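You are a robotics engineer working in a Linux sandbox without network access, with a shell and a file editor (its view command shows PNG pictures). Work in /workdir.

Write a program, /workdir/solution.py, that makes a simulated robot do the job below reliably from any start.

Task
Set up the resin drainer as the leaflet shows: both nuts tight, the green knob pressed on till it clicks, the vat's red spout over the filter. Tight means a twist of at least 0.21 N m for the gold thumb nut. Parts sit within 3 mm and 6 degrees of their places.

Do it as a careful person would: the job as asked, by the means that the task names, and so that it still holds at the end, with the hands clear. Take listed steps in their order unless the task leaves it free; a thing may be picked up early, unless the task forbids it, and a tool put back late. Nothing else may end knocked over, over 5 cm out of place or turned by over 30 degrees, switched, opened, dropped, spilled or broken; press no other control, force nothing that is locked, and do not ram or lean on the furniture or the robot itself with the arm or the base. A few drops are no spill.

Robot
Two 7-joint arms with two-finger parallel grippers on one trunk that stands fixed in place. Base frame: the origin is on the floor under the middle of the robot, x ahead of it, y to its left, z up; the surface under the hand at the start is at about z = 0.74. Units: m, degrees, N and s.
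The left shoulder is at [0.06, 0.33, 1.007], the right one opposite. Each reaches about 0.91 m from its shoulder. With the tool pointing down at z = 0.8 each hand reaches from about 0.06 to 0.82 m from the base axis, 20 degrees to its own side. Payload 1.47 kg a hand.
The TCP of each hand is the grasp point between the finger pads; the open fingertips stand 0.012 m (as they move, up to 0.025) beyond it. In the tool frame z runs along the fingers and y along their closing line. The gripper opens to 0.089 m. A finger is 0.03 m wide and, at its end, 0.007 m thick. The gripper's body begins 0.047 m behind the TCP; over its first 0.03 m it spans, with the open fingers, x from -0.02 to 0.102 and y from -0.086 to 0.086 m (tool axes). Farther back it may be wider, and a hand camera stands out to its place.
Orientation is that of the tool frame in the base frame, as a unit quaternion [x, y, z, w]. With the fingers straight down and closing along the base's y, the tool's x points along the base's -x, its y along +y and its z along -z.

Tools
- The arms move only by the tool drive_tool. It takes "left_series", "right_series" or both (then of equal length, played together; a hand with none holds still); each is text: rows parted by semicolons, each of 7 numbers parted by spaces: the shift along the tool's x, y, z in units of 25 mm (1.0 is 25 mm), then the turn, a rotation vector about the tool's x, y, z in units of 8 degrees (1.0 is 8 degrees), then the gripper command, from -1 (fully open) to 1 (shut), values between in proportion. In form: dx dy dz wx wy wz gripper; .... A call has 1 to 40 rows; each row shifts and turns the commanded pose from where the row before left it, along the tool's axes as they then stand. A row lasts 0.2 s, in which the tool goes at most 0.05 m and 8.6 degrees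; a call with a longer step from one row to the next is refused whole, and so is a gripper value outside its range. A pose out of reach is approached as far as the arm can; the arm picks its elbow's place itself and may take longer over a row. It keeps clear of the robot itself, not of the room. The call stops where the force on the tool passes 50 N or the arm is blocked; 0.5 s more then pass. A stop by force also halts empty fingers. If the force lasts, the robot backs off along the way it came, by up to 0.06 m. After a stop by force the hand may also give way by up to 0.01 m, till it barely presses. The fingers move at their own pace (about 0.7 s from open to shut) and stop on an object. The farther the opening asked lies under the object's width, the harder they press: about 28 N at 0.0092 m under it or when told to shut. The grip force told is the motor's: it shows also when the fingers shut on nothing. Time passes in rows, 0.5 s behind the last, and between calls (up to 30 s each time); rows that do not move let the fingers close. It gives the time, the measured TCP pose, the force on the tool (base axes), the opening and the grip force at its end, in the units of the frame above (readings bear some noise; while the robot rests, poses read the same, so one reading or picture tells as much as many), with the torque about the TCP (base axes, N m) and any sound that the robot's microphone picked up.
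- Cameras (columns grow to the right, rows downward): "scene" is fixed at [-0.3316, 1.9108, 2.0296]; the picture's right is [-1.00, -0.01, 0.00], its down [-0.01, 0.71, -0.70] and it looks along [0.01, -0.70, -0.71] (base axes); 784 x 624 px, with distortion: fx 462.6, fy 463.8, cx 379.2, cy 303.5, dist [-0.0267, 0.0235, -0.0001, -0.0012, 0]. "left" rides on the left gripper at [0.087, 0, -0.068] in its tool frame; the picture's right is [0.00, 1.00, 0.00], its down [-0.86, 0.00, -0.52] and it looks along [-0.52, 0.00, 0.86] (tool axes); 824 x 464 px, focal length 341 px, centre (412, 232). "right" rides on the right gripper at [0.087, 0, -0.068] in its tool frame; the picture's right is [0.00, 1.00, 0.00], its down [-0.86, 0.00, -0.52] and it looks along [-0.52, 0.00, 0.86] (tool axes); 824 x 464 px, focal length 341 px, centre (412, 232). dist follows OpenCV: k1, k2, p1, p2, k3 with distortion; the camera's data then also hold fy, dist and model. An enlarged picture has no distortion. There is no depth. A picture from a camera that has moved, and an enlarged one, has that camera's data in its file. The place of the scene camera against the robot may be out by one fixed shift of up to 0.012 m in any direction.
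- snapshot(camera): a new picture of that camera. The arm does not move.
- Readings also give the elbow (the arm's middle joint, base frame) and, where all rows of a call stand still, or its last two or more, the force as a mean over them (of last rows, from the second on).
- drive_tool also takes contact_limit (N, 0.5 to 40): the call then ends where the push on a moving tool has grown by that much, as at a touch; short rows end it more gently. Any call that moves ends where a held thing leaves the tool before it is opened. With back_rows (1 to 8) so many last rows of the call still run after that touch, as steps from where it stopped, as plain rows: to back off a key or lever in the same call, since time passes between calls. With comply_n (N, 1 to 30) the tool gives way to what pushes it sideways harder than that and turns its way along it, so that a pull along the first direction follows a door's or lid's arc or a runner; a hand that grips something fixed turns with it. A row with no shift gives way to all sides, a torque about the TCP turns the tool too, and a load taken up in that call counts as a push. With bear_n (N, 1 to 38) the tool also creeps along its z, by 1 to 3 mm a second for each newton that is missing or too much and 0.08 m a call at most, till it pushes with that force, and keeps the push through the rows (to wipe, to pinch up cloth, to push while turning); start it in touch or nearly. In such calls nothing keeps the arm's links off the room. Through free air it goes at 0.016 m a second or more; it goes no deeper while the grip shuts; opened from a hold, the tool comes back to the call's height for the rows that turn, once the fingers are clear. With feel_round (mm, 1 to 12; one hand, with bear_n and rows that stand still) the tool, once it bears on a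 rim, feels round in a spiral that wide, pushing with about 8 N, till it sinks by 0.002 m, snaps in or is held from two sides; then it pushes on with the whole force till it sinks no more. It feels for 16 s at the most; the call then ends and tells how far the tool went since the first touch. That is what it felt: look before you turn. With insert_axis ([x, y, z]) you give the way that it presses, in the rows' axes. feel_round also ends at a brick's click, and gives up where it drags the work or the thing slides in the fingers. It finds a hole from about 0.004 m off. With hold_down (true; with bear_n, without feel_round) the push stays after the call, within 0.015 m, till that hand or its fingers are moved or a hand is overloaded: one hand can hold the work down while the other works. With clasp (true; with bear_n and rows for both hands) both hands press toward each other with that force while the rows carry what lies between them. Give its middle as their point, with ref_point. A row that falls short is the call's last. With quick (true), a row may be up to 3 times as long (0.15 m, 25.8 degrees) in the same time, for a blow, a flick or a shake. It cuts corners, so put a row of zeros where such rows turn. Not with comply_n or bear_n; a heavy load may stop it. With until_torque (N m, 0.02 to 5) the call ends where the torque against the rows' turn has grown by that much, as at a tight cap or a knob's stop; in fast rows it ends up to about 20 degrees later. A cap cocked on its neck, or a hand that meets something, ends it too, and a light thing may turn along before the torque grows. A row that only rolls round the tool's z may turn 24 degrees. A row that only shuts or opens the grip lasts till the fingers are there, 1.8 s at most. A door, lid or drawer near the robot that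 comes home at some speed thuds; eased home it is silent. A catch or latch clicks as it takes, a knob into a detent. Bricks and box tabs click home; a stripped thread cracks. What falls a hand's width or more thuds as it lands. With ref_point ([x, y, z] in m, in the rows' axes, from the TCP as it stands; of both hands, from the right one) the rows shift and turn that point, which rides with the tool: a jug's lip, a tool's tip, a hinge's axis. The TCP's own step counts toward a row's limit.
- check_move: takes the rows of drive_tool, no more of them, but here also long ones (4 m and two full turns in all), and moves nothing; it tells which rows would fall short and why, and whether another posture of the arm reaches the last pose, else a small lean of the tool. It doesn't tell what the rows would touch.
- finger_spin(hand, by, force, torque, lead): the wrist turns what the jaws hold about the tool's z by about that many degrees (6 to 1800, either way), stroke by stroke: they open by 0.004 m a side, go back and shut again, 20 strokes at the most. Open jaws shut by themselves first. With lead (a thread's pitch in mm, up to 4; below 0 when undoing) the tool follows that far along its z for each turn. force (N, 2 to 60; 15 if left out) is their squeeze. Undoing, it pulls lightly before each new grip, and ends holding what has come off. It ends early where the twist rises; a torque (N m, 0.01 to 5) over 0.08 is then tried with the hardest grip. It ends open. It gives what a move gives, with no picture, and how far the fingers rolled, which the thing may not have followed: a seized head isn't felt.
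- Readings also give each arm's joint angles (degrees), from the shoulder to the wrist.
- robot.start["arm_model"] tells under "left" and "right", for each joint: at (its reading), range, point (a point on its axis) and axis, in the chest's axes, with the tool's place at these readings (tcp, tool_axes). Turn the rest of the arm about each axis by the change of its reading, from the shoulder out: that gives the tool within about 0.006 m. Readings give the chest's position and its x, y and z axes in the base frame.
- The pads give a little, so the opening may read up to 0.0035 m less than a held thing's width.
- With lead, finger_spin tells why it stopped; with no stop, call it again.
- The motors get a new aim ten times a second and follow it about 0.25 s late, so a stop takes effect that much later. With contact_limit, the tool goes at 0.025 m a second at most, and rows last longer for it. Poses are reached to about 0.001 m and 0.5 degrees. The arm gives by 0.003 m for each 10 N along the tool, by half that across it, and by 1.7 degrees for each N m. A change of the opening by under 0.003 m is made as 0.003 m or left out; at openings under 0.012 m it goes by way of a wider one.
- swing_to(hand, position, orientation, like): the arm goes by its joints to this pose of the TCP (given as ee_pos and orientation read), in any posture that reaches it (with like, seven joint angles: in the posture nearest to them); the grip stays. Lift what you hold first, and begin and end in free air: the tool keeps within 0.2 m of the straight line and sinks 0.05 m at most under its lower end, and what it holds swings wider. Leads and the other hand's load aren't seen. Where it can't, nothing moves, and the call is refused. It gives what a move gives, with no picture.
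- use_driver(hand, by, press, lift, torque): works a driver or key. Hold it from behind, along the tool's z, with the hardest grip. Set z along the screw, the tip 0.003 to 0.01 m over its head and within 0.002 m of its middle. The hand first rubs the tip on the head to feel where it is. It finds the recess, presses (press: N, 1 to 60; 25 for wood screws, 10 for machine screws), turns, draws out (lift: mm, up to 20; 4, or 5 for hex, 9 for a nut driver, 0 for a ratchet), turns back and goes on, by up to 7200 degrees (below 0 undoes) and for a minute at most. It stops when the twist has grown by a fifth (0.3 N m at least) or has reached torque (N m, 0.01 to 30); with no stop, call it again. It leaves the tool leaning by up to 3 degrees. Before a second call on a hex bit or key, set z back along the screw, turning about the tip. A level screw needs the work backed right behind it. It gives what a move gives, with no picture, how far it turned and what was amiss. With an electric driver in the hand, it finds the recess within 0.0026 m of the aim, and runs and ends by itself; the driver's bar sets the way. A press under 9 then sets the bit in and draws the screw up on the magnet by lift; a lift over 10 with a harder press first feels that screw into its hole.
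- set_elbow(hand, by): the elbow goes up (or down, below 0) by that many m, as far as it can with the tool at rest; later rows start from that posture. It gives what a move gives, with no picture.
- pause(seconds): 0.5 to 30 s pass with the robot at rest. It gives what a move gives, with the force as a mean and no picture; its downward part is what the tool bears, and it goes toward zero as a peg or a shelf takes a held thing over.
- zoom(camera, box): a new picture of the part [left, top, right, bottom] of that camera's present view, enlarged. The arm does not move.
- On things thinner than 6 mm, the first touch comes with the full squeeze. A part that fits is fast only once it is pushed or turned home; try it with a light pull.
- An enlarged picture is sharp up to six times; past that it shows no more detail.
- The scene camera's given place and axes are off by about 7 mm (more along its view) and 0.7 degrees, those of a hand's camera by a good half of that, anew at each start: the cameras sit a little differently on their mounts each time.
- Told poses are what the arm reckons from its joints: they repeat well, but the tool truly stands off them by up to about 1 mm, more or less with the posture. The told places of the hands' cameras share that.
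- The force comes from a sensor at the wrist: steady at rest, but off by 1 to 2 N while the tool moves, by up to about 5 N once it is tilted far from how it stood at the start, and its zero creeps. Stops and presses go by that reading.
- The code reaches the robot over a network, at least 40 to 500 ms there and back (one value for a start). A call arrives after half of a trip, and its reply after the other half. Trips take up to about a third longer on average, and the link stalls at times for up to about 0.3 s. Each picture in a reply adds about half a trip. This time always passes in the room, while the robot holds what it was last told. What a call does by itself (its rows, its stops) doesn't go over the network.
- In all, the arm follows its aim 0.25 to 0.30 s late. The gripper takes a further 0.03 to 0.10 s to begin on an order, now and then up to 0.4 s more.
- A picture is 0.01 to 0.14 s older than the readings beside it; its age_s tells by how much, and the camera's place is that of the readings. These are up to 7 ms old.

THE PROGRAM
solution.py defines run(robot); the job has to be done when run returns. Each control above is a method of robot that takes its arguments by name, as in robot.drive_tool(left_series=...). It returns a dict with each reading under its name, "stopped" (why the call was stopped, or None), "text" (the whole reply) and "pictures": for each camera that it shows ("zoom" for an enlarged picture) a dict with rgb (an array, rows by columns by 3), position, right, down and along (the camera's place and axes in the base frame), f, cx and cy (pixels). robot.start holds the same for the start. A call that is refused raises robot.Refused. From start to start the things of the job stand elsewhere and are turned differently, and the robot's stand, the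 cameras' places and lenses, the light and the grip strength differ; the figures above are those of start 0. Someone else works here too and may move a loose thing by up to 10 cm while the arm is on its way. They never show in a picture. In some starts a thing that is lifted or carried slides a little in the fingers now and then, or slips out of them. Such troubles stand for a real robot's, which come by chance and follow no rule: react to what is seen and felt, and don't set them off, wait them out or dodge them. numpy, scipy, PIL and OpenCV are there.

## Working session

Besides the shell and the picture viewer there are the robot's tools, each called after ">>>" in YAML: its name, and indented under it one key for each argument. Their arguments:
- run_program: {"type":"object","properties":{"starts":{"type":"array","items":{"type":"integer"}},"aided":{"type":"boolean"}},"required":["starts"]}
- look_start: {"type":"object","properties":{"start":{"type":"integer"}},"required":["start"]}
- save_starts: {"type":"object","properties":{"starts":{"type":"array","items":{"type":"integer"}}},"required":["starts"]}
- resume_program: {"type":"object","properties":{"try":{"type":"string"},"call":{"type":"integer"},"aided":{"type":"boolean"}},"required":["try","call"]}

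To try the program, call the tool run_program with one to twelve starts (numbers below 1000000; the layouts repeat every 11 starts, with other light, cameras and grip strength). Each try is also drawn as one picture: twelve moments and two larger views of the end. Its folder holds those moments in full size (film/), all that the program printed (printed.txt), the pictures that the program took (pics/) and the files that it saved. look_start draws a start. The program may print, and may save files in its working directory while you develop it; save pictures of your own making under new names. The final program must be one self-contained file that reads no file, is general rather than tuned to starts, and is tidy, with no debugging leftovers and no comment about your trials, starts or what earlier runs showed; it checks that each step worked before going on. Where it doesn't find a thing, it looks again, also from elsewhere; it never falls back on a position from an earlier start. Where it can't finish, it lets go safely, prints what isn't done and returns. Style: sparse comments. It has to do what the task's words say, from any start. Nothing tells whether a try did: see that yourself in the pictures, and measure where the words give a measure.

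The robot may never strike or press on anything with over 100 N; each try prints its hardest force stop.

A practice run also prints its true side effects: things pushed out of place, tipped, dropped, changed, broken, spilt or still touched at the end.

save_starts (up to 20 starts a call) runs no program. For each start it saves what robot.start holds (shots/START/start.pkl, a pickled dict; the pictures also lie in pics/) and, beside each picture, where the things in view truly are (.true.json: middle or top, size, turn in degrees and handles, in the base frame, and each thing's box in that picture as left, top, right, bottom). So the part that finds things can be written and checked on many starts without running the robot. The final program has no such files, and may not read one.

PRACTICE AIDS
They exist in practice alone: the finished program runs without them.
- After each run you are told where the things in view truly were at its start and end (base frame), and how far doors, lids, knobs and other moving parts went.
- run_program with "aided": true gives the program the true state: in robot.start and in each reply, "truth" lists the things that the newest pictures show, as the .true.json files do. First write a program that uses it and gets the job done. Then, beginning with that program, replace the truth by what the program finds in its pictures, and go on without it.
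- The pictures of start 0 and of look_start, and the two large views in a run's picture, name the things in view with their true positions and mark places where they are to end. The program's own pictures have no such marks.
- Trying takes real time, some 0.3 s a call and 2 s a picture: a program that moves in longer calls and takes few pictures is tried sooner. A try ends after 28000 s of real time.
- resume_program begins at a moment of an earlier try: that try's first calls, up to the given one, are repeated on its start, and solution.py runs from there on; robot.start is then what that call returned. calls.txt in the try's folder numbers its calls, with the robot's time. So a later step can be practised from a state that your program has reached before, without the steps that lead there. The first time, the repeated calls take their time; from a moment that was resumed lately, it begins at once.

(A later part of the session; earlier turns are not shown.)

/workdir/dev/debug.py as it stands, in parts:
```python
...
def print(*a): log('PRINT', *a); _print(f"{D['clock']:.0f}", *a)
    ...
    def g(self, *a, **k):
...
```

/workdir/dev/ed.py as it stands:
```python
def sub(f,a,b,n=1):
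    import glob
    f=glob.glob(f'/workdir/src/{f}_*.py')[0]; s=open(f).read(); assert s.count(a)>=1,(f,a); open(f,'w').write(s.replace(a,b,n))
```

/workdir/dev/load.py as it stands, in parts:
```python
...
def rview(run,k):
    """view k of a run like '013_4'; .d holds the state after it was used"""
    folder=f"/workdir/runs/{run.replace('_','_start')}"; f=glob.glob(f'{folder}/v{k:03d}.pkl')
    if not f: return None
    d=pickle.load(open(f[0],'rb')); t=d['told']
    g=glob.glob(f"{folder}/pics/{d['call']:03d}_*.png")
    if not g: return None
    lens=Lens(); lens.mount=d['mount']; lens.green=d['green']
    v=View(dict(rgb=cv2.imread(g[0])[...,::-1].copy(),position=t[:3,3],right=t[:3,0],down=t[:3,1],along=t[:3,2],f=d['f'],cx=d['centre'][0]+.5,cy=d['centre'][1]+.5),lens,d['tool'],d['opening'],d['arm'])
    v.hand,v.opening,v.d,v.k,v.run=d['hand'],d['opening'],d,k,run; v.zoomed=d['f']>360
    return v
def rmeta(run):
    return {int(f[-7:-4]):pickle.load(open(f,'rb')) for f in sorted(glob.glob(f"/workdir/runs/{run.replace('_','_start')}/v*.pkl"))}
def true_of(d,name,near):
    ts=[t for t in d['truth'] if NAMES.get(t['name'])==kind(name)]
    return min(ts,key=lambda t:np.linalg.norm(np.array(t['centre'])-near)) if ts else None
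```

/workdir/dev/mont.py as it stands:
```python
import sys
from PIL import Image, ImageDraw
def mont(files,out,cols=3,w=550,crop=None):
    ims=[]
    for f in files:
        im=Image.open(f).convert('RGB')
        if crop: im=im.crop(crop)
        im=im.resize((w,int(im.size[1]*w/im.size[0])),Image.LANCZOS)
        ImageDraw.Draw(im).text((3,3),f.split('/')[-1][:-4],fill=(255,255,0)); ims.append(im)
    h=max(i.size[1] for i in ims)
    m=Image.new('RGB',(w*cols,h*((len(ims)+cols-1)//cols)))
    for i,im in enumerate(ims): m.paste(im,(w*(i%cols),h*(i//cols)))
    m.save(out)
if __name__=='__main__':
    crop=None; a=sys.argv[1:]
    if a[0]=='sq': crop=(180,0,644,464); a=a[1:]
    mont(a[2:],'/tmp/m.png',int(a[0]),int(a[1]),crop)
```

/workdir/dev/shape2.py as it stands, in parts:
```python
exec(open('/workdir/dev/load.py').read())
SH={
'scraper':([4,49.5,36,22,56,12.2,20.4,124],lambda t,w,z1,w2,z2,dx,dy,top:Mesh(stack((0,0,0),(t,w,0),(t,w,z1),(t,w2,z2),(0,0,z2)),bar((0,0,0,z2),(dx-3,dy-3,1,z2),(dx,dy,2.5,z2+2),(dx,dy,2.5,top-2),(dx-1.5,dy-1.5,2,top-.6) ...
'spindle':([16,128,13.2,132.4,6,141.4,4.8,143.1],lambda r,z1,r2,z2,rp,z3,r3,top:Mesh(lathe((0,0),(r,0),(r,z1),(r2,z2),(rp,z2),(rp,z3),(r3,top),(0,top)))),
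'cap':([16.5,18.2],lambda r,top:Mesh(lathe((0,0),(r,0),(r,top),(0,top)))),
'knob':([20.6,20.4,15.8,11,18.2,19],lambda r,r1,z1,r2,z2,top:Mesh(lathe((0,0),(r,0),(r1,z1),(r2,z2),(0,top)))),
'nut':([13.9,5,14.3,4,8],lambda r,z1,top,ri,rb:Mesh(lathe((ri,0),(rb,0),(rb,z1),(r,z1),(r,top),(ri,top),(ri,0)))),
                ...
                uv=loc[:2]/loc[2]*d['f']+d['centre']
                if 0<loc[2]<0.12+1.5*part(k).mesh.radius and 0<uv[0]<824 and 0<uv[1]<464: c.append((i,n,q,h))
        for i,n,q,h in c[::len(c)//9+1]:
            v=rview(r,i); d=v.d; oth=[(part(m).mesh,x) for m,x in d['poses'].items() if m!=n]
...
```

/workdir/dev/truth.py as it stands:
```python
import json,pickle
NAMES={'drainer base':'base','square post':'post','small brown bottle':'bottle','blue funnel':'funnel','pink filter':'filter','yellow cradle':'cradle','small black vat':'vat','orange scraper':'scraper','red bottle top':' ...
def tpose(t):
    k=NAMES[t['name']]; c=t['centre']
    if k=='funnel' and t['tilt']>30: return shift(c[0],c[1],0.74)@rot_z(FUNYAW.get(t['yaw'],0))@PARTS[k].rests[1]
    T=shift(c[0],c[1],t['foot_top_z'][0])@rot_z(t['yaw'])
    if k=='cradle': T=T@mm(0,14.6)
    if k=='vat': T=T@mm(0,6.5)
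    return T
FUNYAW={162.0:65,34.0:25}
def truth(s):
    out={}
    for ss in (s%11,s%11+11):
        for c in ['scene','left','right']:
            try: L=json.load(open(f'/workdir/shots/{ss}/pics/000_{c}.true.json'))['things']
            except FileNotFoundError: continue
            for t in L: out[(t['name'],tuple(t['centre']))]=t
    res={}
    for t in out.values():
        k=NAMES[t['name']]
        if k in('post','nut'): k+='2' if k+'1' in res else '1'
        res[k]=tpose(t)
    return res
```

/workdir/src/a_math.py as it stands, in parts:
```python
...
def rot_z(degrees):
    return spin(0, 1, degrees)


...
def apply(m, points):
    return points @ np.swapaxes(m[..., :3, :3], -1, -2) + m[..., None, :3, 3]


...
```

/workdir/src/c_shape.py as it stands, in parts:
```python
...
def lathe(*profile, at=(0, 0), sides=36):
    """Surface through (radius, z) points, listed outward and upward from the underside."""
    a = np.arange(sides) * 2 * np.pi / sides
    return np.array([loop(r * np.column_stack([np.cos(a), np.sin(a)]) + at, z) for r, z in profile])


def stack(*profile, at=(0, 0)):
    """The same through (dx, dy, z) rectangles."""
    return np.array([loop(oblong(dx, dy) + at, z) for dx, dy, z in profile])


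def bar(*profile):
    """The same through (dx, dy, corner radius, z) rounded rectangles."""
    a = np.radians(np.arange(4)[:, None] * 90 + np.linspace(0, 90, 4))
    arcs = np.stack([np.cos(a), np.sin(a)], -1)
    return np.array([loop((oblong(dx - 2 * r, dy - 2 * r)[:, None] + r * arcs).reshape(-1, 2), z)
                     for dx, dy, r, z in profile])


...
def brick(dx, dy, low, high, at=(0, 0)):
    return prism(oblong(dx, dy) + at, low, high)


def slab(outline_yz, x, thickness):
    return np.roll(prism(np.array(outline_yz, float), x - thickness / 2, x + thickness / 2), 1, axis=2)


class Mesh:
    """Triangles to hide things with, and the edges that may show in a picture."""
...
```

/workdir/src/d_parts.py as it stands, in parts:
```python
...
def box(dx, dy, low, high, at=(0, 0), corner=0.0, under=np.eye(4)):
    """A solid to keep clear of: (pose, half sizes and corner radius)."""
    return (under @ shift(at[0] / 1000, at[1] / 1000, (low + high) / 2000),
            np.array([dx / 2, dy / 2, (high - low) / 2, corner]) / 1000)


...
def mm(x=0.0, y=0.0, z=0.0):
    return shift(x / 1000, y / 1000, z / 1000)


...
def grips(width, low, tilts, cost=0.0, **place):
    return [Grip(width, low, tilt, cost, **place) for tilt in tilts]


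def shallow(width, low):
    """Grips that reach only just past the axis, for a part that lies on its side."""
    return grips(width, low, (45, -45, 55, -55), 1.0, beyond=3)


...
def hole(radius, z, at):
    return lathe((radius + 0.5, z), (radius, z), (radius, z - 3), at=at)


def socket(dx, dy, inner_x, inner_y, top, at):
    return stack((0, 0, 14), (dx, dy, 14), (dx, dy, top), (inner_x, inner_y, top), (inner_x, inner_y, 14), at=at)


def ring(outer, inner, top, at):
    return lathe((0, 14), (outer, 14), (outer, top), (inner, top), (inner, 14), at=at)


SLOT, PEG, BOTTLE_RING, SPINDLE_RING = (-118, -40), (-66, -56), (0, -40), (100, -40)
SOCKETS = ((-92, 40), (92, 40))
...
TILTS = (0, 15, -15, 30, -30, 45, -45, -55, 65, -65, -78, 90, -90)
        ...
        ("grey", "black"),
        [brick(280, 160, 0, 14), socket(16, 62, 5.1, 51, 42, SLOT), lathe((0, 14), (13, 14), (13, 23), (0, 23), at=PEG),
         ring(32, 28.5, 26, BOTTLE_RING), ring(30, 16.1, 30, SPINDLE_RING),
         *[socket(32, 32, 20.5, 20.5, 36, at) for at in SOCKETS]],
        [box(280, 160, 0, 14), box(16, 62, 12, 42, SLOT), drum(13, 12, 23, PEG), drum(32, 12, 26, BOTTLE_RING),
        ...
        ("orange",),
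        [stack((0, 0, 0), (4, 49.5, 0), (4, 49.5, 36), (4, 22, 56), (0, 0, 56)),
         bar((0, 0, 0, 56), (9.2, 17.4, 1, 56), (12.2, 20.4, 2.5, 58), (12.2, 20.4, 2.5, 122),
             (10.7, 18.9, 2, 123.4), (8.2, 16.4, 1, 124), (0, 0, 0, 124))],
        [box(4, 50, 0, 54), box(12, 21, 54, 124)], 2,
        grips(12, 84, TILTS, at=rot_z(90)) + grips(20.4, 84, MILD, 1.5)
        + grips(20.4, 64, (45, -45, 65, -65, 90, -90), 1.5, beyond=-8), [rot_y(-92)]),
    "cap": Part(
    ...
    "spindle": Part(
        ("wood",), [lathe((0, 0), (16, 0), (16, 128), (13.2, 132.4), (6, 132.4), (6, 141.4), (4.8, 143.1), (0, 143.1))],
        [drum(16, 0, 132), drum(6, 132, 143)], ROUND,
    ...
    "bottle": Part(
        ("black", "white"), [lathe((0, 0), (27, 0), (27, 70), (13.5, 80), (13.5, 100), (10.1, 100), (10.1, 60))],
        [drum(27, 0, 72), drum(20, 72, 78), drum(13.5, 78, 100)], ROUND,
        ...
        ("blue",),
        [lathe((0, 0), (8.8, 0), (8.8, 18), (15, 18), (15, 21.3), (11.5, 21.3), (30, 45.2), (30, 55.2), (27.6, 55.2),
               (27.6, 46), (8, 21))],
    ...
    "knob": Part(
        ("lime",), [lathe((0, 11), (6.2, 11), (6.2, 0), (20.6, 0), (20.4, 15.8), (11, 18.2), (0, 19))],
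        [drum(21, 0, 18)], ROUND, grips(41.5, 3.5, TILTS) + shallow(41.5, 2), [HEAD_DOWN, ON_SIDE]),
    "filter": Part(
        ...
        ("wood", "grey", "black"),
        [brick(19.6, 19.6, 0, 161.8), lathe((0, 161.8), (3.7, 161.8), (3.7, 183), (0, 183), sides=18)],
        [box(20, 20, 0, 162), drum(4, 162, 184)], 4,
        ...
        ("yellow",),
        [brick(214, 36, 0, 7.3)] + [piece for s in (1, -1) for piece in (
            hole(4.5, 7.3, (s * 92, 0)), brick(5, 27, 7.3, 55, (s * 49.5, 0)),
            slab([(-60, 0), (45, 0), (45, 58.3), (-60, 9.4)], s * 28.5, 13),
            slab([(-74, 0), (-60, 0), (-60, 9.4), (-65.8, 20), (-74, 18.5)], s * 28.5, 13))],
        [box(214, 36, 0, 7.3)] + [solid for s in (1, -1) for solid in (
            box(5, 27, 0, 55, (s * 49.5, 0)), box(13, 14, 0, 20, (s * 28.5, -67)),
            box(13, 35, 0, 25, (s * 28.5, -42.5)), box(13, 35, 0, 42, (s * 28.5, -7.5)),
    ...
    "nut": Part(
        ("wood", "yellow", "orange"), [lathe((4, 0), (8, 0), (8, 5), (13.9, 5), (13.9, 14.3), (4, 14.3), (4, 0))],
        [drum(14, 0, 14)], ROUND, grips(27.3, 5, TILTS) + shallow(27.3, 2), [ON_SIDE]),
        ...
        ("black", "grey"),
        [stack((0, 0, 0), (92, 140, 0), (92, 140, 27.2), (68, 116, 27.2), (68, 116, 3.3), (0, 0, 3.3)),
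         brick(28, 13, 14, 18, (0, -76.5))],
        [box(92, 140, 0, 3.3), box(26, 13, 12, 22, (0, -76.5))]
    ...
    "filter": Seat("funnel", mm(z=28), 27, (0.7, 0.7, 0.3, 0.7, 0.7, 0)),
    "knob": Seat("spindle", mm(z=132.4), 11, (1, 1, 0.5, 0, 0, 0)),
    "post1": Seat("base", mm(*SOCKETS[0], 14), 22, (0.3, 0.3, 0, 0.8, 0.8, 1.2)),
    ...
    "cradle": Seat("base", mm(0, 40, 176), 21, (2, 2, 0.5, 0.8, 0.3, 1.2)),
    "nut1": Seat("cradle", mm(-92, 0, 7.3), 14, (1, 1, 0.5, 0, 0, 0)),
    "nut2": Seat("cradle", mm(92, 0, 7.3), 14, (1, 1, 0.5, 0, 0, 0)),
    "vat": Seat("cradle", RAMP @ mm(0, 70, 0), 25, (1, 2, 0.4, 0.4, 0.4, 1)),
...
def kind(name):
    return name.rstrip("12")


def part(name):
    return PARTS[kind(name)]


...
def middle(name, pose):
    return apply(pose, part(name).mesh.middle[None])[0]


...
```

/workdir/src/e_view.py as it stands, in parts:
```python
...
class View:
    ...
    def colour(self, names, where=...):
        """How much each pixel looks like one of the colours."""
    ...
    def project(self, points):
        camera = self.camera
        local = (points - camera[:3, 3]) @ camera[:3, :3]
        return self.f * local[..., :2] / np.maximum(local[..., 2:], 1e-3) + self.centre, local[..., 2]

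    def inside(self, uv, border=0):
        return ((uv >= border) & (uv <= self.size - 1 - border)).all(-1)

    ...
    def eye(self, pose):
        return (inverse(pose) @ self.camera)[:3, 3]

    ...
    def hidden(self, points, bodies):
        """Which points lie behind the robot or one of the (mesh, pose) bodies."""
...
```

```bash
cd /workdir && ls runs/013_start4/pics/*.png | wc -l; sed -n 1,26p runs/013_start4/calls.txt | cut -c1-120; python3 - <<'E'
s=open('dev/load.py').read()
s=s.replace('''    g=glob.glob(f"{folder}/pics/{d['call']:03d}_*.png")
    if not g: return None
''','''    allp=sorted((x for x in glob.glob(f"{folder}/pics/*.png") if 'scene' not in x),key=lambda x:(int(x.split('/')[-1].split('_')[0]),x)); g=[allp[k-1]]
    assert np.abs(np.array(json.load(open(g[0][:-3]+'json'))['position'])-t[:3,3]).max()<5e-4,(run,k)
''')
open('dev/load.py','w').write(s)
E
export OMP_NUM_THREADS=1; (python3 dev/shape2.py all scraper spindle cap knob nut vat & python3 dev/shape2.py all funnel bottle filter post; python3 dev/shape2.py held roll;  python3 dev/shape2.py rest roll; wait) 2>&1 | tail -20
```

```text
179
1 1.7 s swing_to
2 2.5 s drive_tool
3 2.6 s snapshot
4 4.2 s swing_to
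5 5.0 s drive_tool
6 5.1 s snapshot
7 10.8 s swing_to
8 10.9 s snapshot
9 13.2 s swing_to
10 13.3 s snapshot
11 15.3 s swing_to
12 15.4 s snapshot
13 17.4 s swing_to
14 19.1 s swing_to
15 19.3 s snapshot
16 21.8 s swing_to
17 21.9 s snapshot
18 47.7 s swing_to
19 48.9 s drive_tool
20 51.1 s swing_to
21 52.2 s swing_to
22 52.3 s snapshot
23 55.1 s drive_tool
24 55.2 s snapshot
25 57.3 s drive_tool
26 57.4 s snapshot
scraper 28 was [4, 49.5, 36, 22, 56, 12.2, 20.4, 124] now [4.0, 49.4, 36.6, 20.6, 56.3, 12.4, 21.2, 123.7] [0.02 0.24 0.46 0.13 0.28 0.03 0.07 0.18] sup [0.86 0.99 1.  ]
funnel 32 was [8.8, 18, 15, 21.3, 11.5, 30, 45.2, 55.2, 27.6] now [9.4, 17.4, 15.0, 20.6, 11.7, 30.1, 44.8, 54.8, 27.6] [0.04 0.08 0.04 0.08 0.05 0.03 0.08 0.08 0.04] sup [0.82 0.95 0.99]
spindle 33 was [16, 128, 13.2, 132.4, 6, 141.4, 4.8, 143.1] now [16.1, 127.6, 13.1, 131.8, 6.0, 140.4, 4.5, 142.8] [0.03 0.18 0.03 0.19 0.02 0.22 0.03 0.18] sup [0.   0.82 0.93]
bottle 32 was [27, 70, 13.5, 80, 100, 10.1] now [27.2, 69.3, 13.6, 79.5, 99.7, 10.1] [0.03 0.15 0.02 0.15 0.13 0.02] sup [0.59 0.76 0.88]
cap 17 was [16.5, 18.2] now [16.5, 18.1] [0.02 0.05] sup [0.87 0.96 1.  ]
knob 22 was [20.6, 20.4, 15.8, 11, 18.2, 19] now [20.6, 20.2, 16.1, 9.2, 19.0, 19.0] [0.05 0.03 0.03 0.88 0.2  1.83] sup [0.71 0.83 0.99]
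filter 29 was [27, 27, 30.1, 38.2, 24.2, 18.5, 18] now [27.1, 26.8, 30.1, 37.9, 24.3, 18.1, 17.8] [0.08 0.2  0.05 0.18 0.04 0.21 0.22] sup [0.85 0.96 0.99]
nut 32 was [13.9, 5, 14.3, 4, 8] now [13.8, 4.5, 14.5, 4.1, 8.5] [0.04 0.29 0.26 0.02 0.46] sup [0.9  0.95 0.99]
post 35 was [19.6, 161.8, 3.7, 183] now [19.3, 161.4, 3.8, 183.2] [0.05 0.28 0.02 0.25] sup [0.   0.88 0.96]
vat 28 was [92, 140, 27.2, 68, 116, 3.3, 28, 13, 14, 18] now [91.7, 139.9, 27.7, 68.3, 116.3, 3.3, 26.1, 12.9, 15.1, 17.6] [0.07 0.12 0.04 0.07 0.11 0.05 0.2  0.18 0.35 0.14] sup [0.63 0.74 0.9 ]
roll 9 was [29, 29, 110, 17.4] now [27.5, 27.2, 112.2, 16.4] [0.12 0.1  0.22 0.06] sup [0.58 0.67 0.89]
roll 32 was [29, 29, 110, 17.4] now [29.0, 29.1, 110.4, 17.6] [0.04 0.04 0.16 0.03] sup [0.9  0.95 1.  ]
```

```bash
cd /workdir && python3 dev/mont.py 1 1500 /tmp/sh_{knob,spindle,bottle,post}.png
```

```text
(no output)
```

View /tmp/m.png

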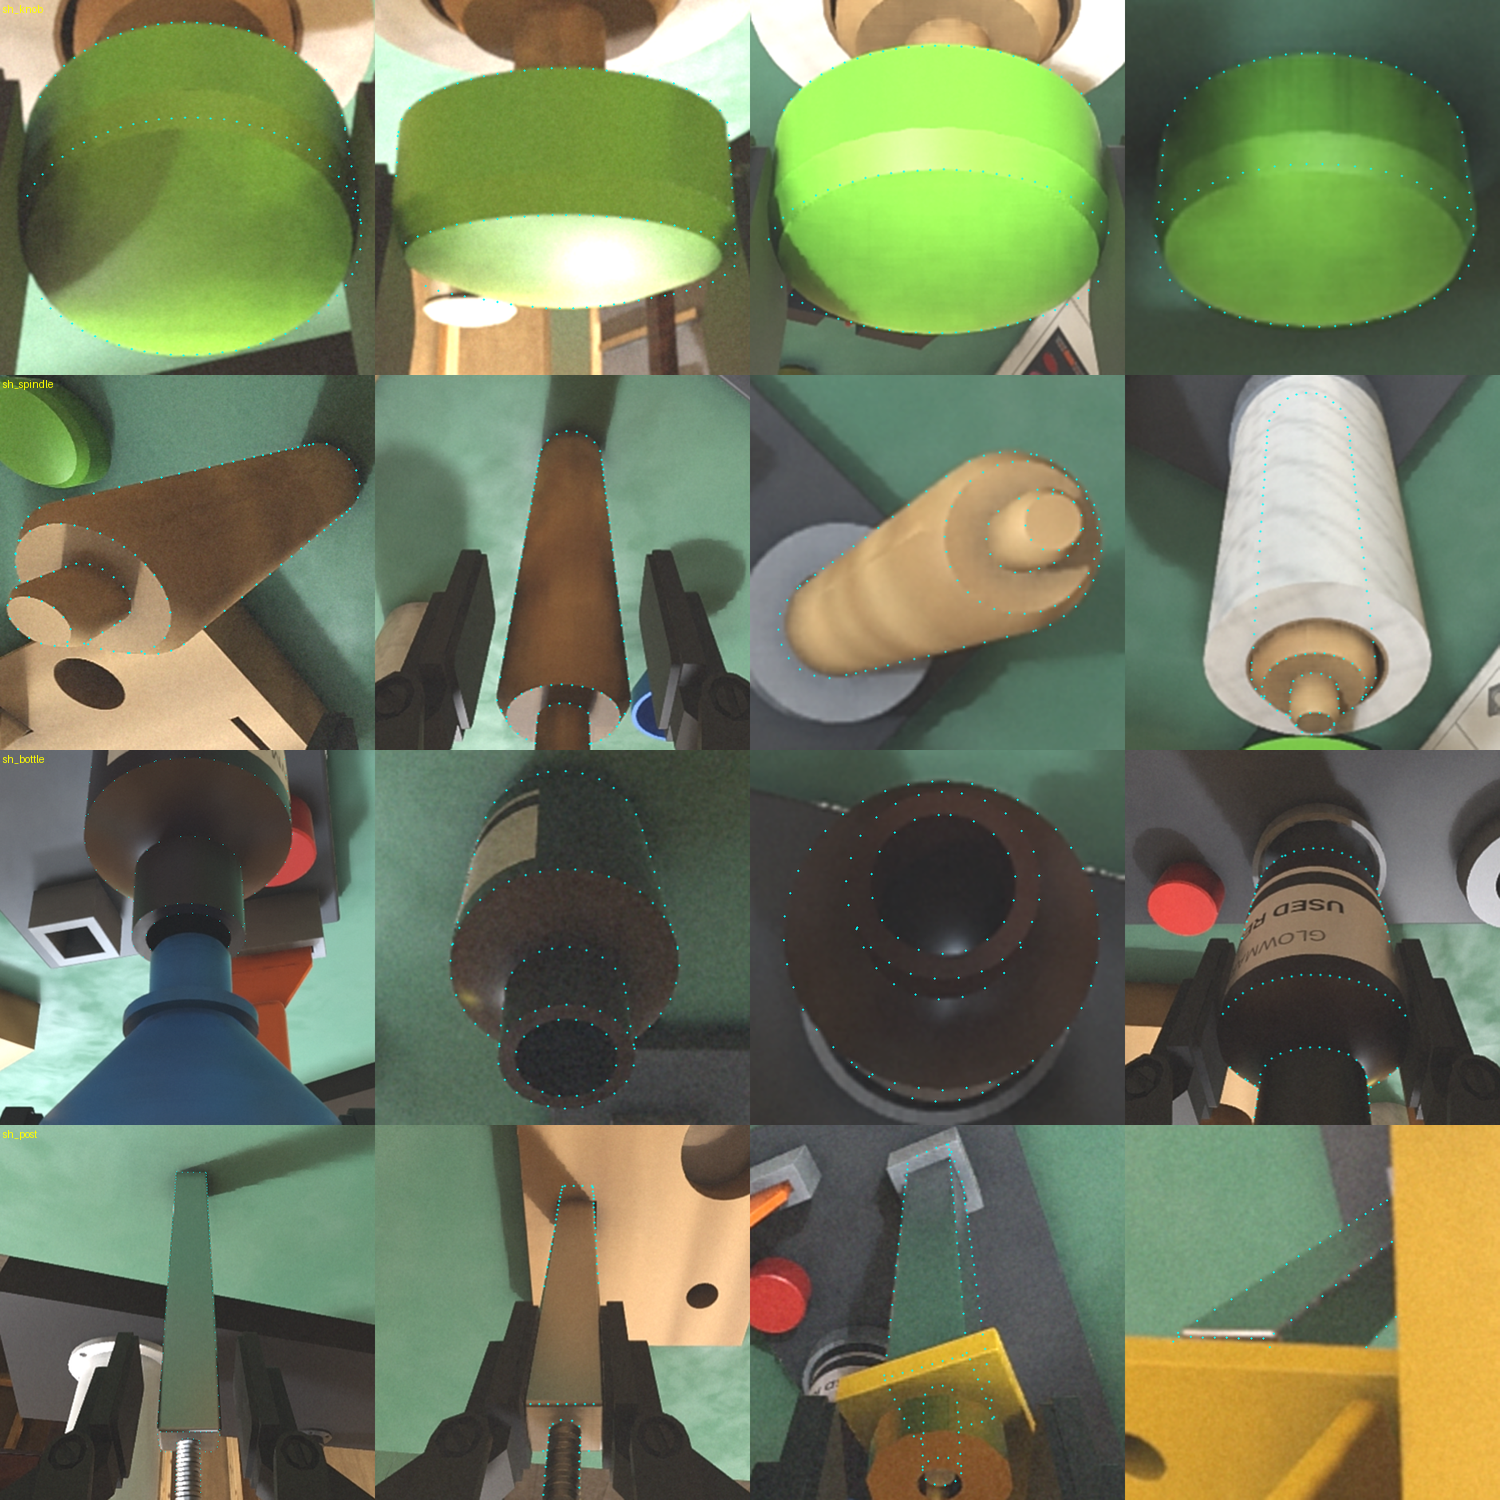

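```bash
cd /workdir && cat > /tmp/sh_extra.py <<'E'
SH['knob']=([21,12,19,17,18.5],lambda r,z1,r2,z2,top:Mesh(lathe((0,0),(r,0),(r,z1),(r2,z2),(10,z2+(top-z2)*0.7),(0,top))))
SH['cradle']=([214,36,7.3,92,4.5,49.5,5,27,55,28.5,13,45,58.3,-60,9.4,-65.8,20,-74,18.5],lambda L,W,H,hx,hr,gx,gt,gw,gh,rx,rt,y1,z1,ya,za,yb,zb,yc,zc:Mesh(brick(L,W,0,H),*[q for s in (1,-1) for q in (hole(hr,H,(s*hx,0)),brick(gt,gw,H,gh,(s*gx,0)),slab([(ya,0),(y1,0),(y1,z1),(ya,za)],s*rx,rt),slab([(yc,0),(ya,0),(ya,za),(yb,zb),(yc,zc)],s*rx,rt))]))
SH['base']=([280,160,14,16,62,5.1,51,42,-118,-40,-66,-56,13,23,0,-40,32,28.5,26,100,-40,30,16.1,30,32,20.5,36,92,40],lambda L,W,H,a,b,c,d,e,sx,sy,px,py,pr,ph,bx,by,bo,bi,bh,rx,ry,ro,ri,rh,ko,ki,kh,kx,ky:Mesh(brick(L,W,0,H),socket(a,b,c,d,e,(sx,sy)),lathe((0,14),(pr,14),(pr,ph),(0,ph),at=(px,py)),ring(bo,bi,bh,(bx,by)),ring(ro,ri,rh,(rx,ry)),*[socket(ko,ko,ki,ki,kh,(s*kx,ky)) for s in (1,-1)]))
E
sed -i 's/for i,n,q,h in c\[::len(c)\/\/9+1\]/for i,n,q,h in c[::len(c)\/\/(25 if k=="base" else 9)+1]/; s/if 0<loc\[2\]<0.12+1.5\*part(k).mesh.radius and 0<uv\[0\]<824 and 0<uv\[1\]<464/if 0<loc[2]<0.12+1.5*part(k).mesh.radius and (k=="base" and len(d["placed"])<10 or 0<uv[0]<824 and 0<uv[1]<464)/' dev/shape2.py
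export OMP_NUM_THREADS=1; (python3 dev/shape2.py all knob cradle & python3 dev/shape2.py all base; wait) 2>&1 | tail -20;  python3 dev/mont.py 1 1700 /tmp/sh_{knob,cradle,base}.png
```

```text
knob 22 was [21, 12, 19, 17, 18.5] now [21.1, 10.6, 19.1, 15.9, 18.5] [0.04 0.19 0.03 0.03 1.83] sup [0.81 0.89 0.91]
cradle 34 was [214, 36, 7.3, 92, 4.5, 49.5, 5, 27, 55, 28.5, 13, 45, 58.3, -60, 9.4, -65.8, 20, -74, 18.5] now [214.1, 36.0, 7.6, 92.1, 4.7, 49.5, 4.8, 26.8, 55.1, 28.5, 13.0, 44.8, 58.5, -60.1, 9.4, -65.9, 22.0, -74.1, 18.7] [0.15 0.04 0.04 0.09 0.05 0.04 0.04 0.06 0.06 0.02 0.02 0.04 0.07 0.05 0.05 0.07 0.08 0.06 0.09] sup [0.86 0.92 0.96]
base 93 was [280, 160, 14, 16, 62, 5.1, 51, 42, -118, -40, -66, -56, 13, 23, 0, -40, 32, 28.5, 26, 100, -40, 30, 16.1, 30, 32, 20.5, 36, 92, 40] now [279.9, 159.9, 12.5, 16.2, 62.1, 4.6, 51.4, 41.3, -118.2, -40.1, -65.9, -56.0, 13.0, 22.6, 0.1, -40.1, 32.1, 29.1, 25.8, 100.2, -40.1, 30.2, 16.3, 29.8, 32.1, 20.7, 35.3, 92.2, 40.1] [0.1  0.06 0.05 0.03 0.08 0.07 0.17 0.08 0.05 0.05 0.16 0.13 0.12 0.15 0.04 0.04 0.02 0.02 0.06 0.05 0.04 0.03 0.04 0.06 0.03 0.05 0.05 0.04 0.04] sup [0.   0.85 0.94]
```

View /tmp/m.png

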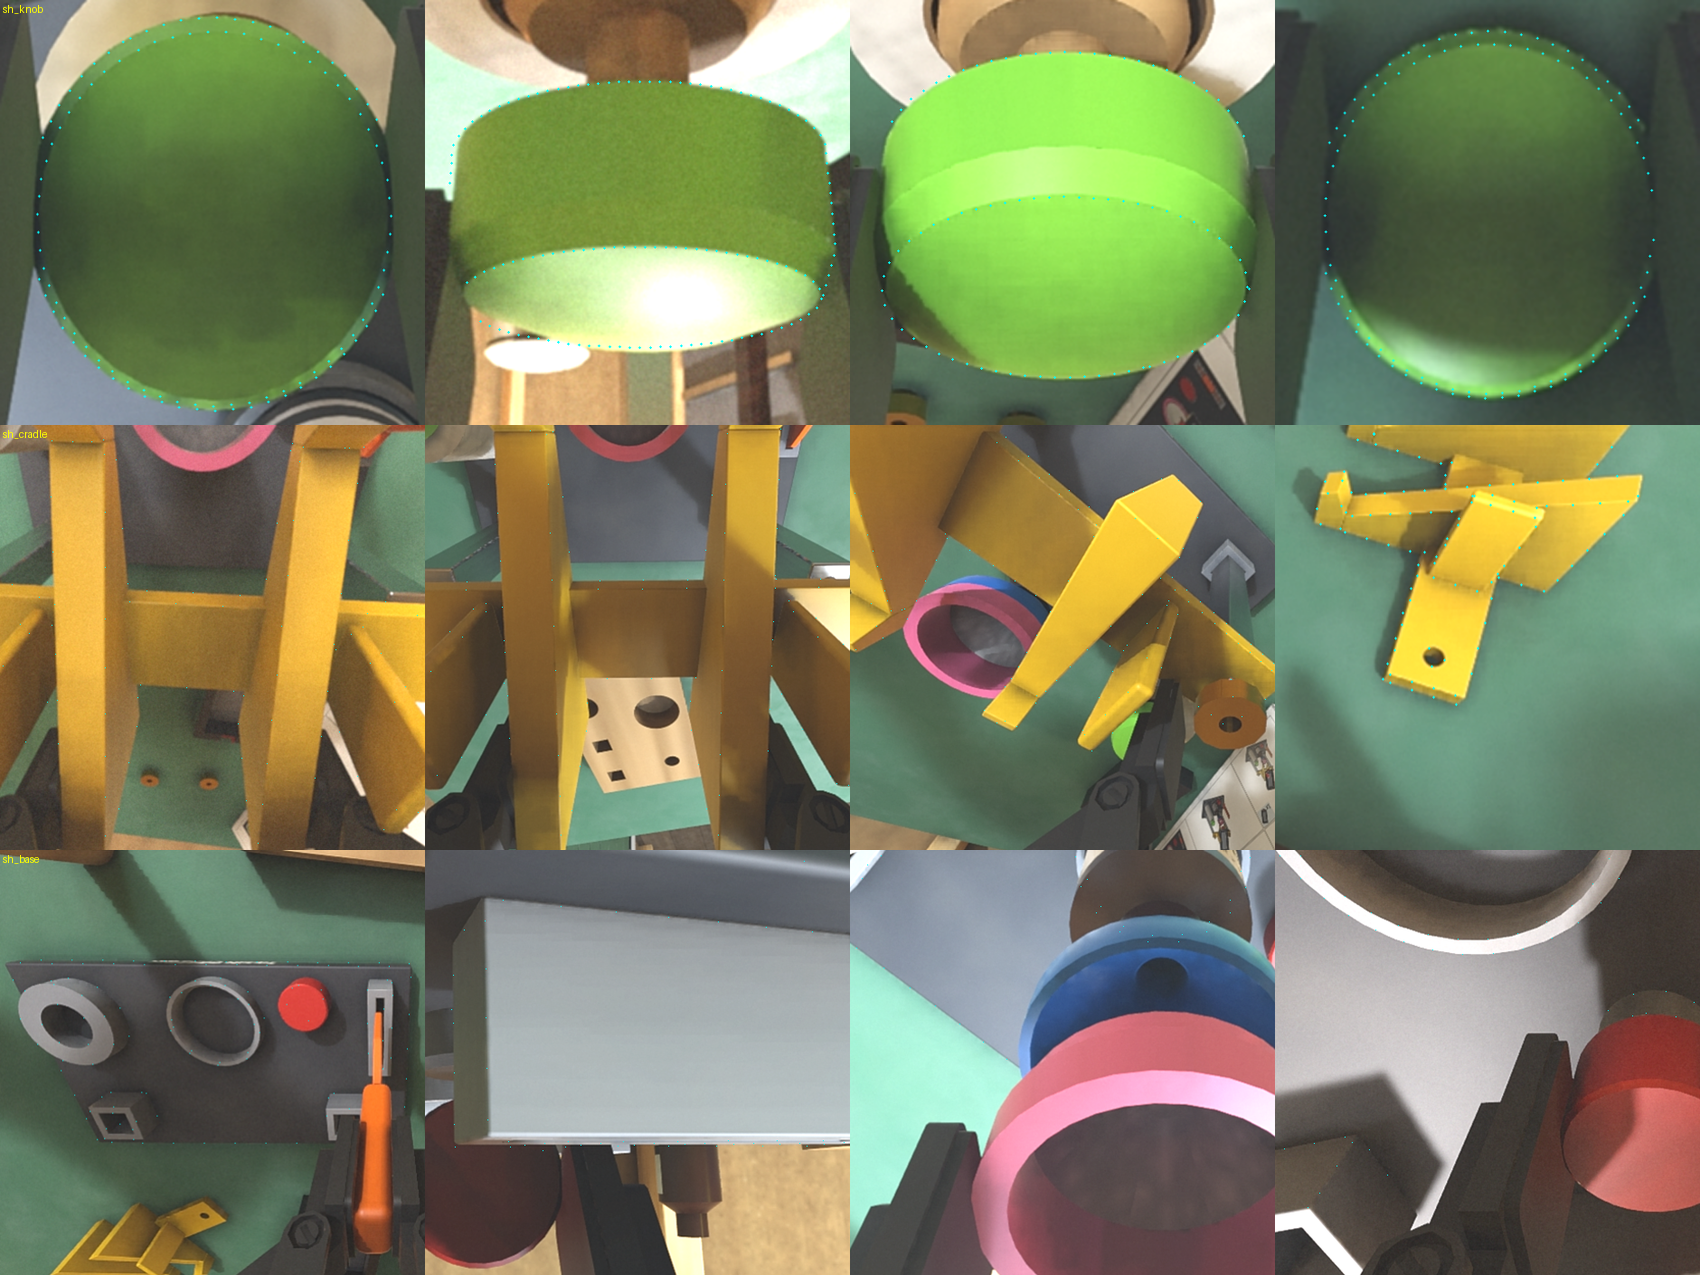

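```bash
cd /workdir && cat > /tmp/e.py <<'E'
exec(open('/workdir/dev/ed.py').read())
sub('d','lathe((0, 11), (6.2, 11), (6.2, 0), (20.6, 0), (20.4, 15.8), (11, 18.2), (0, 19))','lathe((0, 11), (6.2, 11), (6.2, 0), (21, 0), (21, 10.8), (19, 16), (10, 18), (0, 18.7))')
sub('d','grips(41.5, 3.5, TILTS) + shallow(41.5, 2)','grips(42, 3, TILTS) + shallow(42, 2)')
sub('d','''(4, 49.5, 36), (4, 22, 56), (0, 0, 56)),
         bar((0, 0, 0, 56), (9.2, 17.4, 1, 56), (12.2, 20.4, 2.5, 58), (12.2, 20.4, 2.5, 122),
             (10.7, 18.9, 2, 123.4), (8.2, 16.4, 1, 124), (0, 0, 0, 124))]''','''(4, 49.5, 36.6), (4, 20.6, 56.3), (0, 0, 56.3)),
         bar((0, 0, 0, 56.3), (9.4, 18.2, 1, 56.3), (12.4, 21.2, 2.5, 58.3), (12.4, 21.2, 2.5, 121.8),
             (10.9, 19.7, 2, 123.2), (8.4, 17.2, 1, 123.8), (0, 0, 0, 123.8))]''')
sub('d','grips(12, 84, TILTS, at=rot_z(90)) + grips(20.4, 84','grips(12.6, 84, TILTS, at=rot_z(90)) + grips(21.2, 84')
sub('d','+ grips(20.4, 64','+ grips(21.2, 64')
sub('d','(16, 128), (13.2, 132.4), (6, 132.4), (6, 141.4), (4.8, 143.1), (0, 143.1)','(16, 127.8), (13.1, 132), (6, 132), (6, 140.6), (4.5, 143), (0, 143)')
sub('d','(27, 0), (27, 70), (13.5, 80), (13.5, 100), (10.1, 100)','(27.1, 0), (27.1, 69.6), (13.6, 79.8), (13.6, 100), (10.1, 100)')
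sub('d','''(8.8, 0), (8.8, 18), (15, 18), (15, 21.3), (11.5, 21.3), (30, 45.2), (30, 55.2), (27.6, 55.2),''','''(9.4, 0), (9.4, 17.8), (15, 17.8), (15, 20.9), (11.7, 20.9), (30, 45), (30, 55), (27.6, 55),''')
sub('d','brick(19.6, 19.6, 0, 161.8), lathe((0, 161.8), (3.7, 161.8), (3.7, 183)','brick(19.4, 19.4, 0, 161.7), lathe((0, 161.7), (3.8, 161.7), (3.8, 183)')
sub('d','brick(214, 36, 0, 7.3)','brick(214, 36, 0, 7.6)'); sub('d','hole(4.5, 7.3, (s * 92, 0)), brick(5, 27, 7.3, 55','hole(4.7, 7.6, (s * 92, 0)), brick(4.8, 26.8, 7.6, 55')
sub('d','(-65.8, 20), (-74, 18.5)','(-65.9, 22), (-74, 18.7)'); sub('d','[box(214, 36, 0, 7.3)]','[box(214, 36, 0, 8)]'); sub('d','box(13, 14, 0, 20,','box(13, 14, 0, 22,')
sub('d','mm(-92, 0, 7.3)','mm(-92, 0, 7.7)'); sub('d','mm(92, 0, 7.3)','mm(92, 0, 7.7)'); sub('d','mm(z=132.4)','mm(z=132.2)')
sub('d','(8, 0), (8, 5), (13.9, 5), (13.9, 14.3), (4, 14.3)','(8.4, 0), (8.4, 4.6), (13.8, 4.6), (13.8, 14.5), (4, 14.5)')
sub('d','(92, 140, 0), (92, 140, 27.2), (68, 116, 27.2), (68, 116, 3.3)','(91.8, 140, 0), (91.8, 140, 27.7), (68.2, 116.2, 27.7), (68.2, 116.2, 3.3)'); sub('d','brick(28, 13, 14, 18, (0, -76.5))','brick(26, 13, 15, 17.6, (0, -76.5))')
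sub('d','''[brick(280, 160, 0, 14), socket(16, 62, 5.1, 51, 42, SLOT), lathe((0, 14), (13, 14), (13, 23), (0, 23), at=PEG),
         ring(32, 28.5, 26, BOTTLE_RING), ring(30, 16.1, 30, SPINDLE_RING),
         *[socket(32, 32, 20.5, 20.5, 36, at) for at in SOCKETS]],''','''[stack((0, 0, 0), (280, 160, 0), (280, 160, 11.5), (279.3, 159.3, 12.8), (277.5, 157.5, 13.7), (275, 155, 14),
               (0, 0, 14)),
         socket(16, 62, 4.7, 51.3, 41.6, SLOT), lathe((0, 14), (13, 14), (13, 22.8), (0, 22.8), at=PEG),
         ring(32, 29, 26, BOTTLE_RING), ring(30.1, 16.3, 30, SPINDLE_RING),
         *[socket(32, 32, 20.7, 20.7, 35.6, at) for at in SOCKETS]],''')
E
python3 /tmp/e.py; cat > dev/t_hue.py <<'E'
exec(open('/workdir/dev/load.py').read())
import collections
np.set_printoptions(precision=2)
H=collections.defaultdict(list)
for run in sys.argv[1:]:
    M=rmeta(run)
    for k in list(M)[::4]:
        v=rview(run,k); d=v.d
        if d['held']: v.screens.append((part(d['held'][0]).mesh,d['tool']@d['held'][1]))
        for n,p in d['poses'].items():
            t=true_of(d,n,middle(n,p))
            if n=='leaflet' or kind(n)=='post' or not t or np.linalg.norm(middle(n,p)-t['centre'])>0.003: continue
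            th=part(n); pts=apply(p,th.skin[((v.eye(p)-th.skin)*th.facing).sum(1)>0.3*np.linalg.norm(v.eye(p))]); uv,z=v.project(pts)
            uv=uv[v.inside(uv,1)&(z>0.03)&~v.hidden(pts,[(part(m).mesh,q) for m,q in d['poses'].items() if m!=n])]
            if len(uv)<12: continue
            w=tuple(uv.round().astype(int).T[::-1]); h=v.hue[w]
            H[kind(n),run].append([np.median(h//200)/50-2,np.median(h%200)/50-2,np.median(v.light[w]),v.colour(th.colours,w).mean(),v.colour(('bench',),w).mean(),v.zoomed])
pickle.dump(dict(H),open('/tmp/hue.pkl','wb'))
for (n,r),x in sorted(H.items()):
    x=np.array(x,float); print(n.ljust(8),r,len(x),'R',np.percentile(x[:,0],[5,50,95]),'B',np.percentile(x[:,1],[5,50,95]),'L',np.percentile(x[:,2],[5,50,95]),'own',np.percentile(x[:,3],[0,10,50]),'bench',x[:,4].max().round(2))
E
OMP_NUM_THREADS=1 python3 dev/t_hue.py 013_0 013_4 013_7 013_9
```

```text
base     013_0 32 R [0.3  0.31 0.32] B [0.16 0.2  0.2 ] L [-0.75 -0.58 -0.34] own [0.93 0.97 1.  ] bench 0.0
base     013_4 20 R [0.26 0.28 0.3 ] B [0.16 0.2  0.24] L [-0.53 -0.34 -0.09] own [0.92 0.94 0.99] bench 0.03
base     013_7 10 R [0.27 0.28 0.3 ] B [0.17 0.21 0.22] L [-0.69 -0.52 -0.33] own [0.9  0.96 1.  ] bench 0.12
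base     013_9 14 R [0.26 0.28 0.3 ] B [0.17 0.21 0.22] L [-0.54 -0.4  -0.19] own [0.92 0.95 1.  ] bench 0.03
block    013_0 14 R [0.46 0.48 0.49] B [-0.13 -0.1  -0.06] L [-0.23  0.21  0.26] own [0.74 0.86 0.92] bench 0.24
block    013_4 11 R [0.44 0.48 0.49] B [-0.14 -0.12 -0.07] L [-0.15  0.33  0.44] own [0.87 0.89 0.97] bench 0.01
block    013_7 11 R [0.41 0.44 0.47] B [-0.12 -0.08 -0.03] L [-0.5   0.37  0.49] own [0.67 0.86 0.95] bench 0.0
block    013_9 13 R [0.44 0.48 0.48] B [-0.14 -0.11 -0.03] L [0.02 0.19 0.37] own [0.7  0.79 0.87] bench 0.07
bottle   013_0 4 R [0.37 0.41 0.44] B [0.1  0.12 0.15] L [-0.99 -0.92 -0.73] own [0.53 0.62 0.87] bench 0.0
bottle   013_4 11 R [0.38 0.4  0.46] B [0.06 0.12 0.13] L [-0.86 -0.76 -0.65] own [0.6  0.69 0.79] bench 0.15
bottle   013_7 8 R [0.38 0.38 0.41] B [0.08 0.12 0.18] L [-1.01 -0.84 -0.69] own [0.68 0.72 0.92] bench 0.06
bottle   013_9 7 R [0.31 0.36 0.39] B [0.14 0.14 0.18] L [-0.94 -0.84 -0.61] own [0.76 0.78 0.96] bench 0.01
cap      013_0 20 R [1.04 1.32 1.36] B [0.06 0.09 0.18] L [-0.66 -0.46 -0.29] own [0.92 0.96 0.98] bench 0.0
cap      013_7 13 R [0.98 1.24 1.32] B [0.04 0.08 0.17] L [-0.79 -0.72 -0.54] own [0.74 0.91 0.97] bench 0.01
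cap      013_9 9 R [1.09 1.22 1.28] B [0.08 0.1  0.15] L [-0.71 -0.64 -0.25] own [0.9  0.92 0.97] bench 0.0
cradle   013_0 17 R [0.52 0.55 0.58] B [-0.92 -0.52 -0.48] L [-0.43 -0.27  0.1 ] own [0.58 0.66 0.8 ] bench 0.0
cradle   013_4 13 R [0.48 0.52 0.52] B [-0.98 -0.7  -0.58] L [-0.23 -0.04  0.33] own [0.6  0.68 0.86] bench 0.03
cradle   013_7 14 R [0.49 0.52 0.54] B [-0.89 -0.67 -0.44] L [-0.47 -0.16  0.14] own [0.56 0.68 0.88] bench 0.06
cradle   013_9 13 R [0.5  0.52 0.55] B [-0.68 -0.52 -0.27] L [-0.52 -0.2  -0.08] own [0.04 0.3  0.76] bench 0.06
filter   013_0 16 R [0.59 0.78 0.86] B [0.22 0.26 0.38] L [-0.71 -0.59 -0.34] own [0.43 0.53 0.59] bench 0.0
filter   013_4 14 R [0.61 0.76 0.91] B [0.2  0.26 0.4 ] L [-0.64 -0.51 -0.13] own [0.23 0.44 0.58] bench 0.03
filter   013_7 12 R [0.56 0.75 0.86] B [0.24 0.28 0.35] L [-0.57 -0.46 -0.24] own [0.47 0.48 0.53] bench 0.04
filter   013_9 7 R [0.69 0.72 0.82] B [0.23 0.27 0.31] L [-0.7  -0.63 -0.53] own [0.38 0.44 0.56] bench 0.0
funnel   013_0 7 R [0.03 0.08 0.11] B [0.34 0.42 0.51] L [-0.94 -0.85 -0.68] own [0.6  0.61 0.78] bench 0.08
funnel   013_4 8 R [0.   0.06 0.11] B [0.32 0.6  0.66] L [-0.79 -0.69 -0.44] own [0.61 0.65 0.86] bench 0.04
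funnel   013_7 3 R [-0.17 -0.06  0.05] B [0.47 0.54 0.63] L [-0.83 -0.32 -0.19] own [0.78 0.82 0.99] bench 0.0
funnel   013_9 1 R [0.06 0.06 0.06] B [0.47 0.47 0.47] L [-0.62 -0.62 -0.62] own [0.78 0.78 0.78] bench 0.01
knob     013_0 9 R [-0.15 -0.1  -0.02] B [-0.76 -0.72 -0.42] L [-0.06  0.37  0.55] own [0.78 0.86 0.97] bench 0.18
knob     013_4 11 R [-0.09 -0.06 -0.03] B [-0.76 -0.68 -0.47] L [0.02 0.3  0.44] own [0.79 0.8  0.97] bench 0.21
knob     013_7 13 R [-0.11 -0.06 -0.02] B [-0.71 -0.68 -0.62] L [-0.06  0.18  0.39] own [0.88 0.94 0.96] bench 0.06
knob     013_9 8 R [-0.04 -0.02  0.03] B [-0.63 -0.56 -0.52] L [-0.12  0.04  0.16] own [0.87 0.88 0.98] bench 0.13
nut      013_0 24 R [0.5  0.58 0.69] B [-0.52 -0.26 -0.22] L [-0.63 -0.52 -0.02] own [0.87 0.89 0.94] bench 0.07
nut      013_4 27 R [0.45 0.52 0.69] B [-0.46 -0.3  -0.18] L [-0.67 -0.46  0.11] own [0.83 0.85 0.91] bench 0.15
nut      013_7 14 R [0.57 0.64 0.7 ] B [-0.55 -0.49 -0.3 ] L [-0.6  -0.36 -0.2 ] own [0.78 0.84 0.9 ] bench 0.14
nut      013_9 12 R [0.45 0.62 0.66] B [-0.4  -0.34 -0.18] L [-0.6  -0.45 -0.26] own [0.77 0.81 0.95] bench 0.16
roll     013_0 7 R [0.35 0.38 0.4 ] B [-0.04  0.    0.02] L [-0.25 -0.11 -0.05] own [0.13 0.14 0.17] bench 0.0
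roll     013_4 3 R [0.32 0.32 0.36] B [0.01 0.12 0.12] L [0.08 0.53 0.56] own [0.51 0.56 0.77] bench 0.0
roll     013_7 1 R [0.36 0.36 0.36] B [0.13 0.13 0.13] L [-0.03 -0.03 -0.03] own [0.44 0.44 0.44] bench 0.0
roll     013_9 1 R [0.37 0.37 0.37] B [0.04 0.04 0.04] L [-0.22 -0.22 -0.22] own [0.16 0.16 0.16] bench 0.0
scraper  013_0 6 R [0.92 0.99 1.02] B [-0.52 -0.43 -0.17] L [-0.65 -0.34 -0.29] own [0.87 0.87 0.88] bench 0.02
scraper  013_4 2 R [0.9 0.9 0.9] B [-0.18 -0.18 -0.18] L [-0.55 -0.55 -0.55] own [0.87 0.87 0.88] bench 0.0
scraper  013_7 1 R [0.98 0.98 0.98] B [-0.28 -0.28 -0.28] L [-0.5 -0.5 -0.5] own [1. 1. 1.] bench 0.0
scraper  013_9 1 R [0.95 0.95 0.95] B [-0.17 -0.17 -0.17] L [-0.64 -0.64 -0.64] own [0.91 0.91 0.91] bench 0.0
spindle  013_0 3 R [0.53 0.54 0.56] B [-0.16 -0.14 -0.12] L [-0.66 -0.62 -0.45] own [0.88 0.9  0.96] bench 0.0
spindle  013_4 4 R [0.48 0.49 0.52] B [-0.16 -0.14 -0.11] L [-0.4  -0.05 -0.04] own [0.91 0.91 0.94] bench 0.04
spindle  013_9 1 R [0.53 0.53 0.53] B [-0.12 -0.12 -0.12] L [-0.57 -0.57 -0.57] own [0.95 0.95 0.95] bench 0.0
vat      013_0 15 R [0.3  0.36 0.38] B [0.1  0.1  0.18] L [-0.89 -0.81 -0.65] own [0.87 0.9  0.98] bench 0.04
vat      013_4 13 R [0.27 0.32 0.35] B [0.13 0.14 0.2 ] L [-0.84 -0.79 -0.64] own [0.96 0.97 1.  ] bench 0.04
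vat      013_7 13 R [0.26 0.3  0.35] B [0.1  0.12 0.18] L [-0.91 -0.83 -0.79] own [0.77 0.8  0.95] bench 0.14
vat      013_9 8 R [0.25 0.28 0.33] B [0.13 0.16 0.16] L [-0.95 -0.83 -0.76] own [0.85 0.94 0.99] bench 0.03
```

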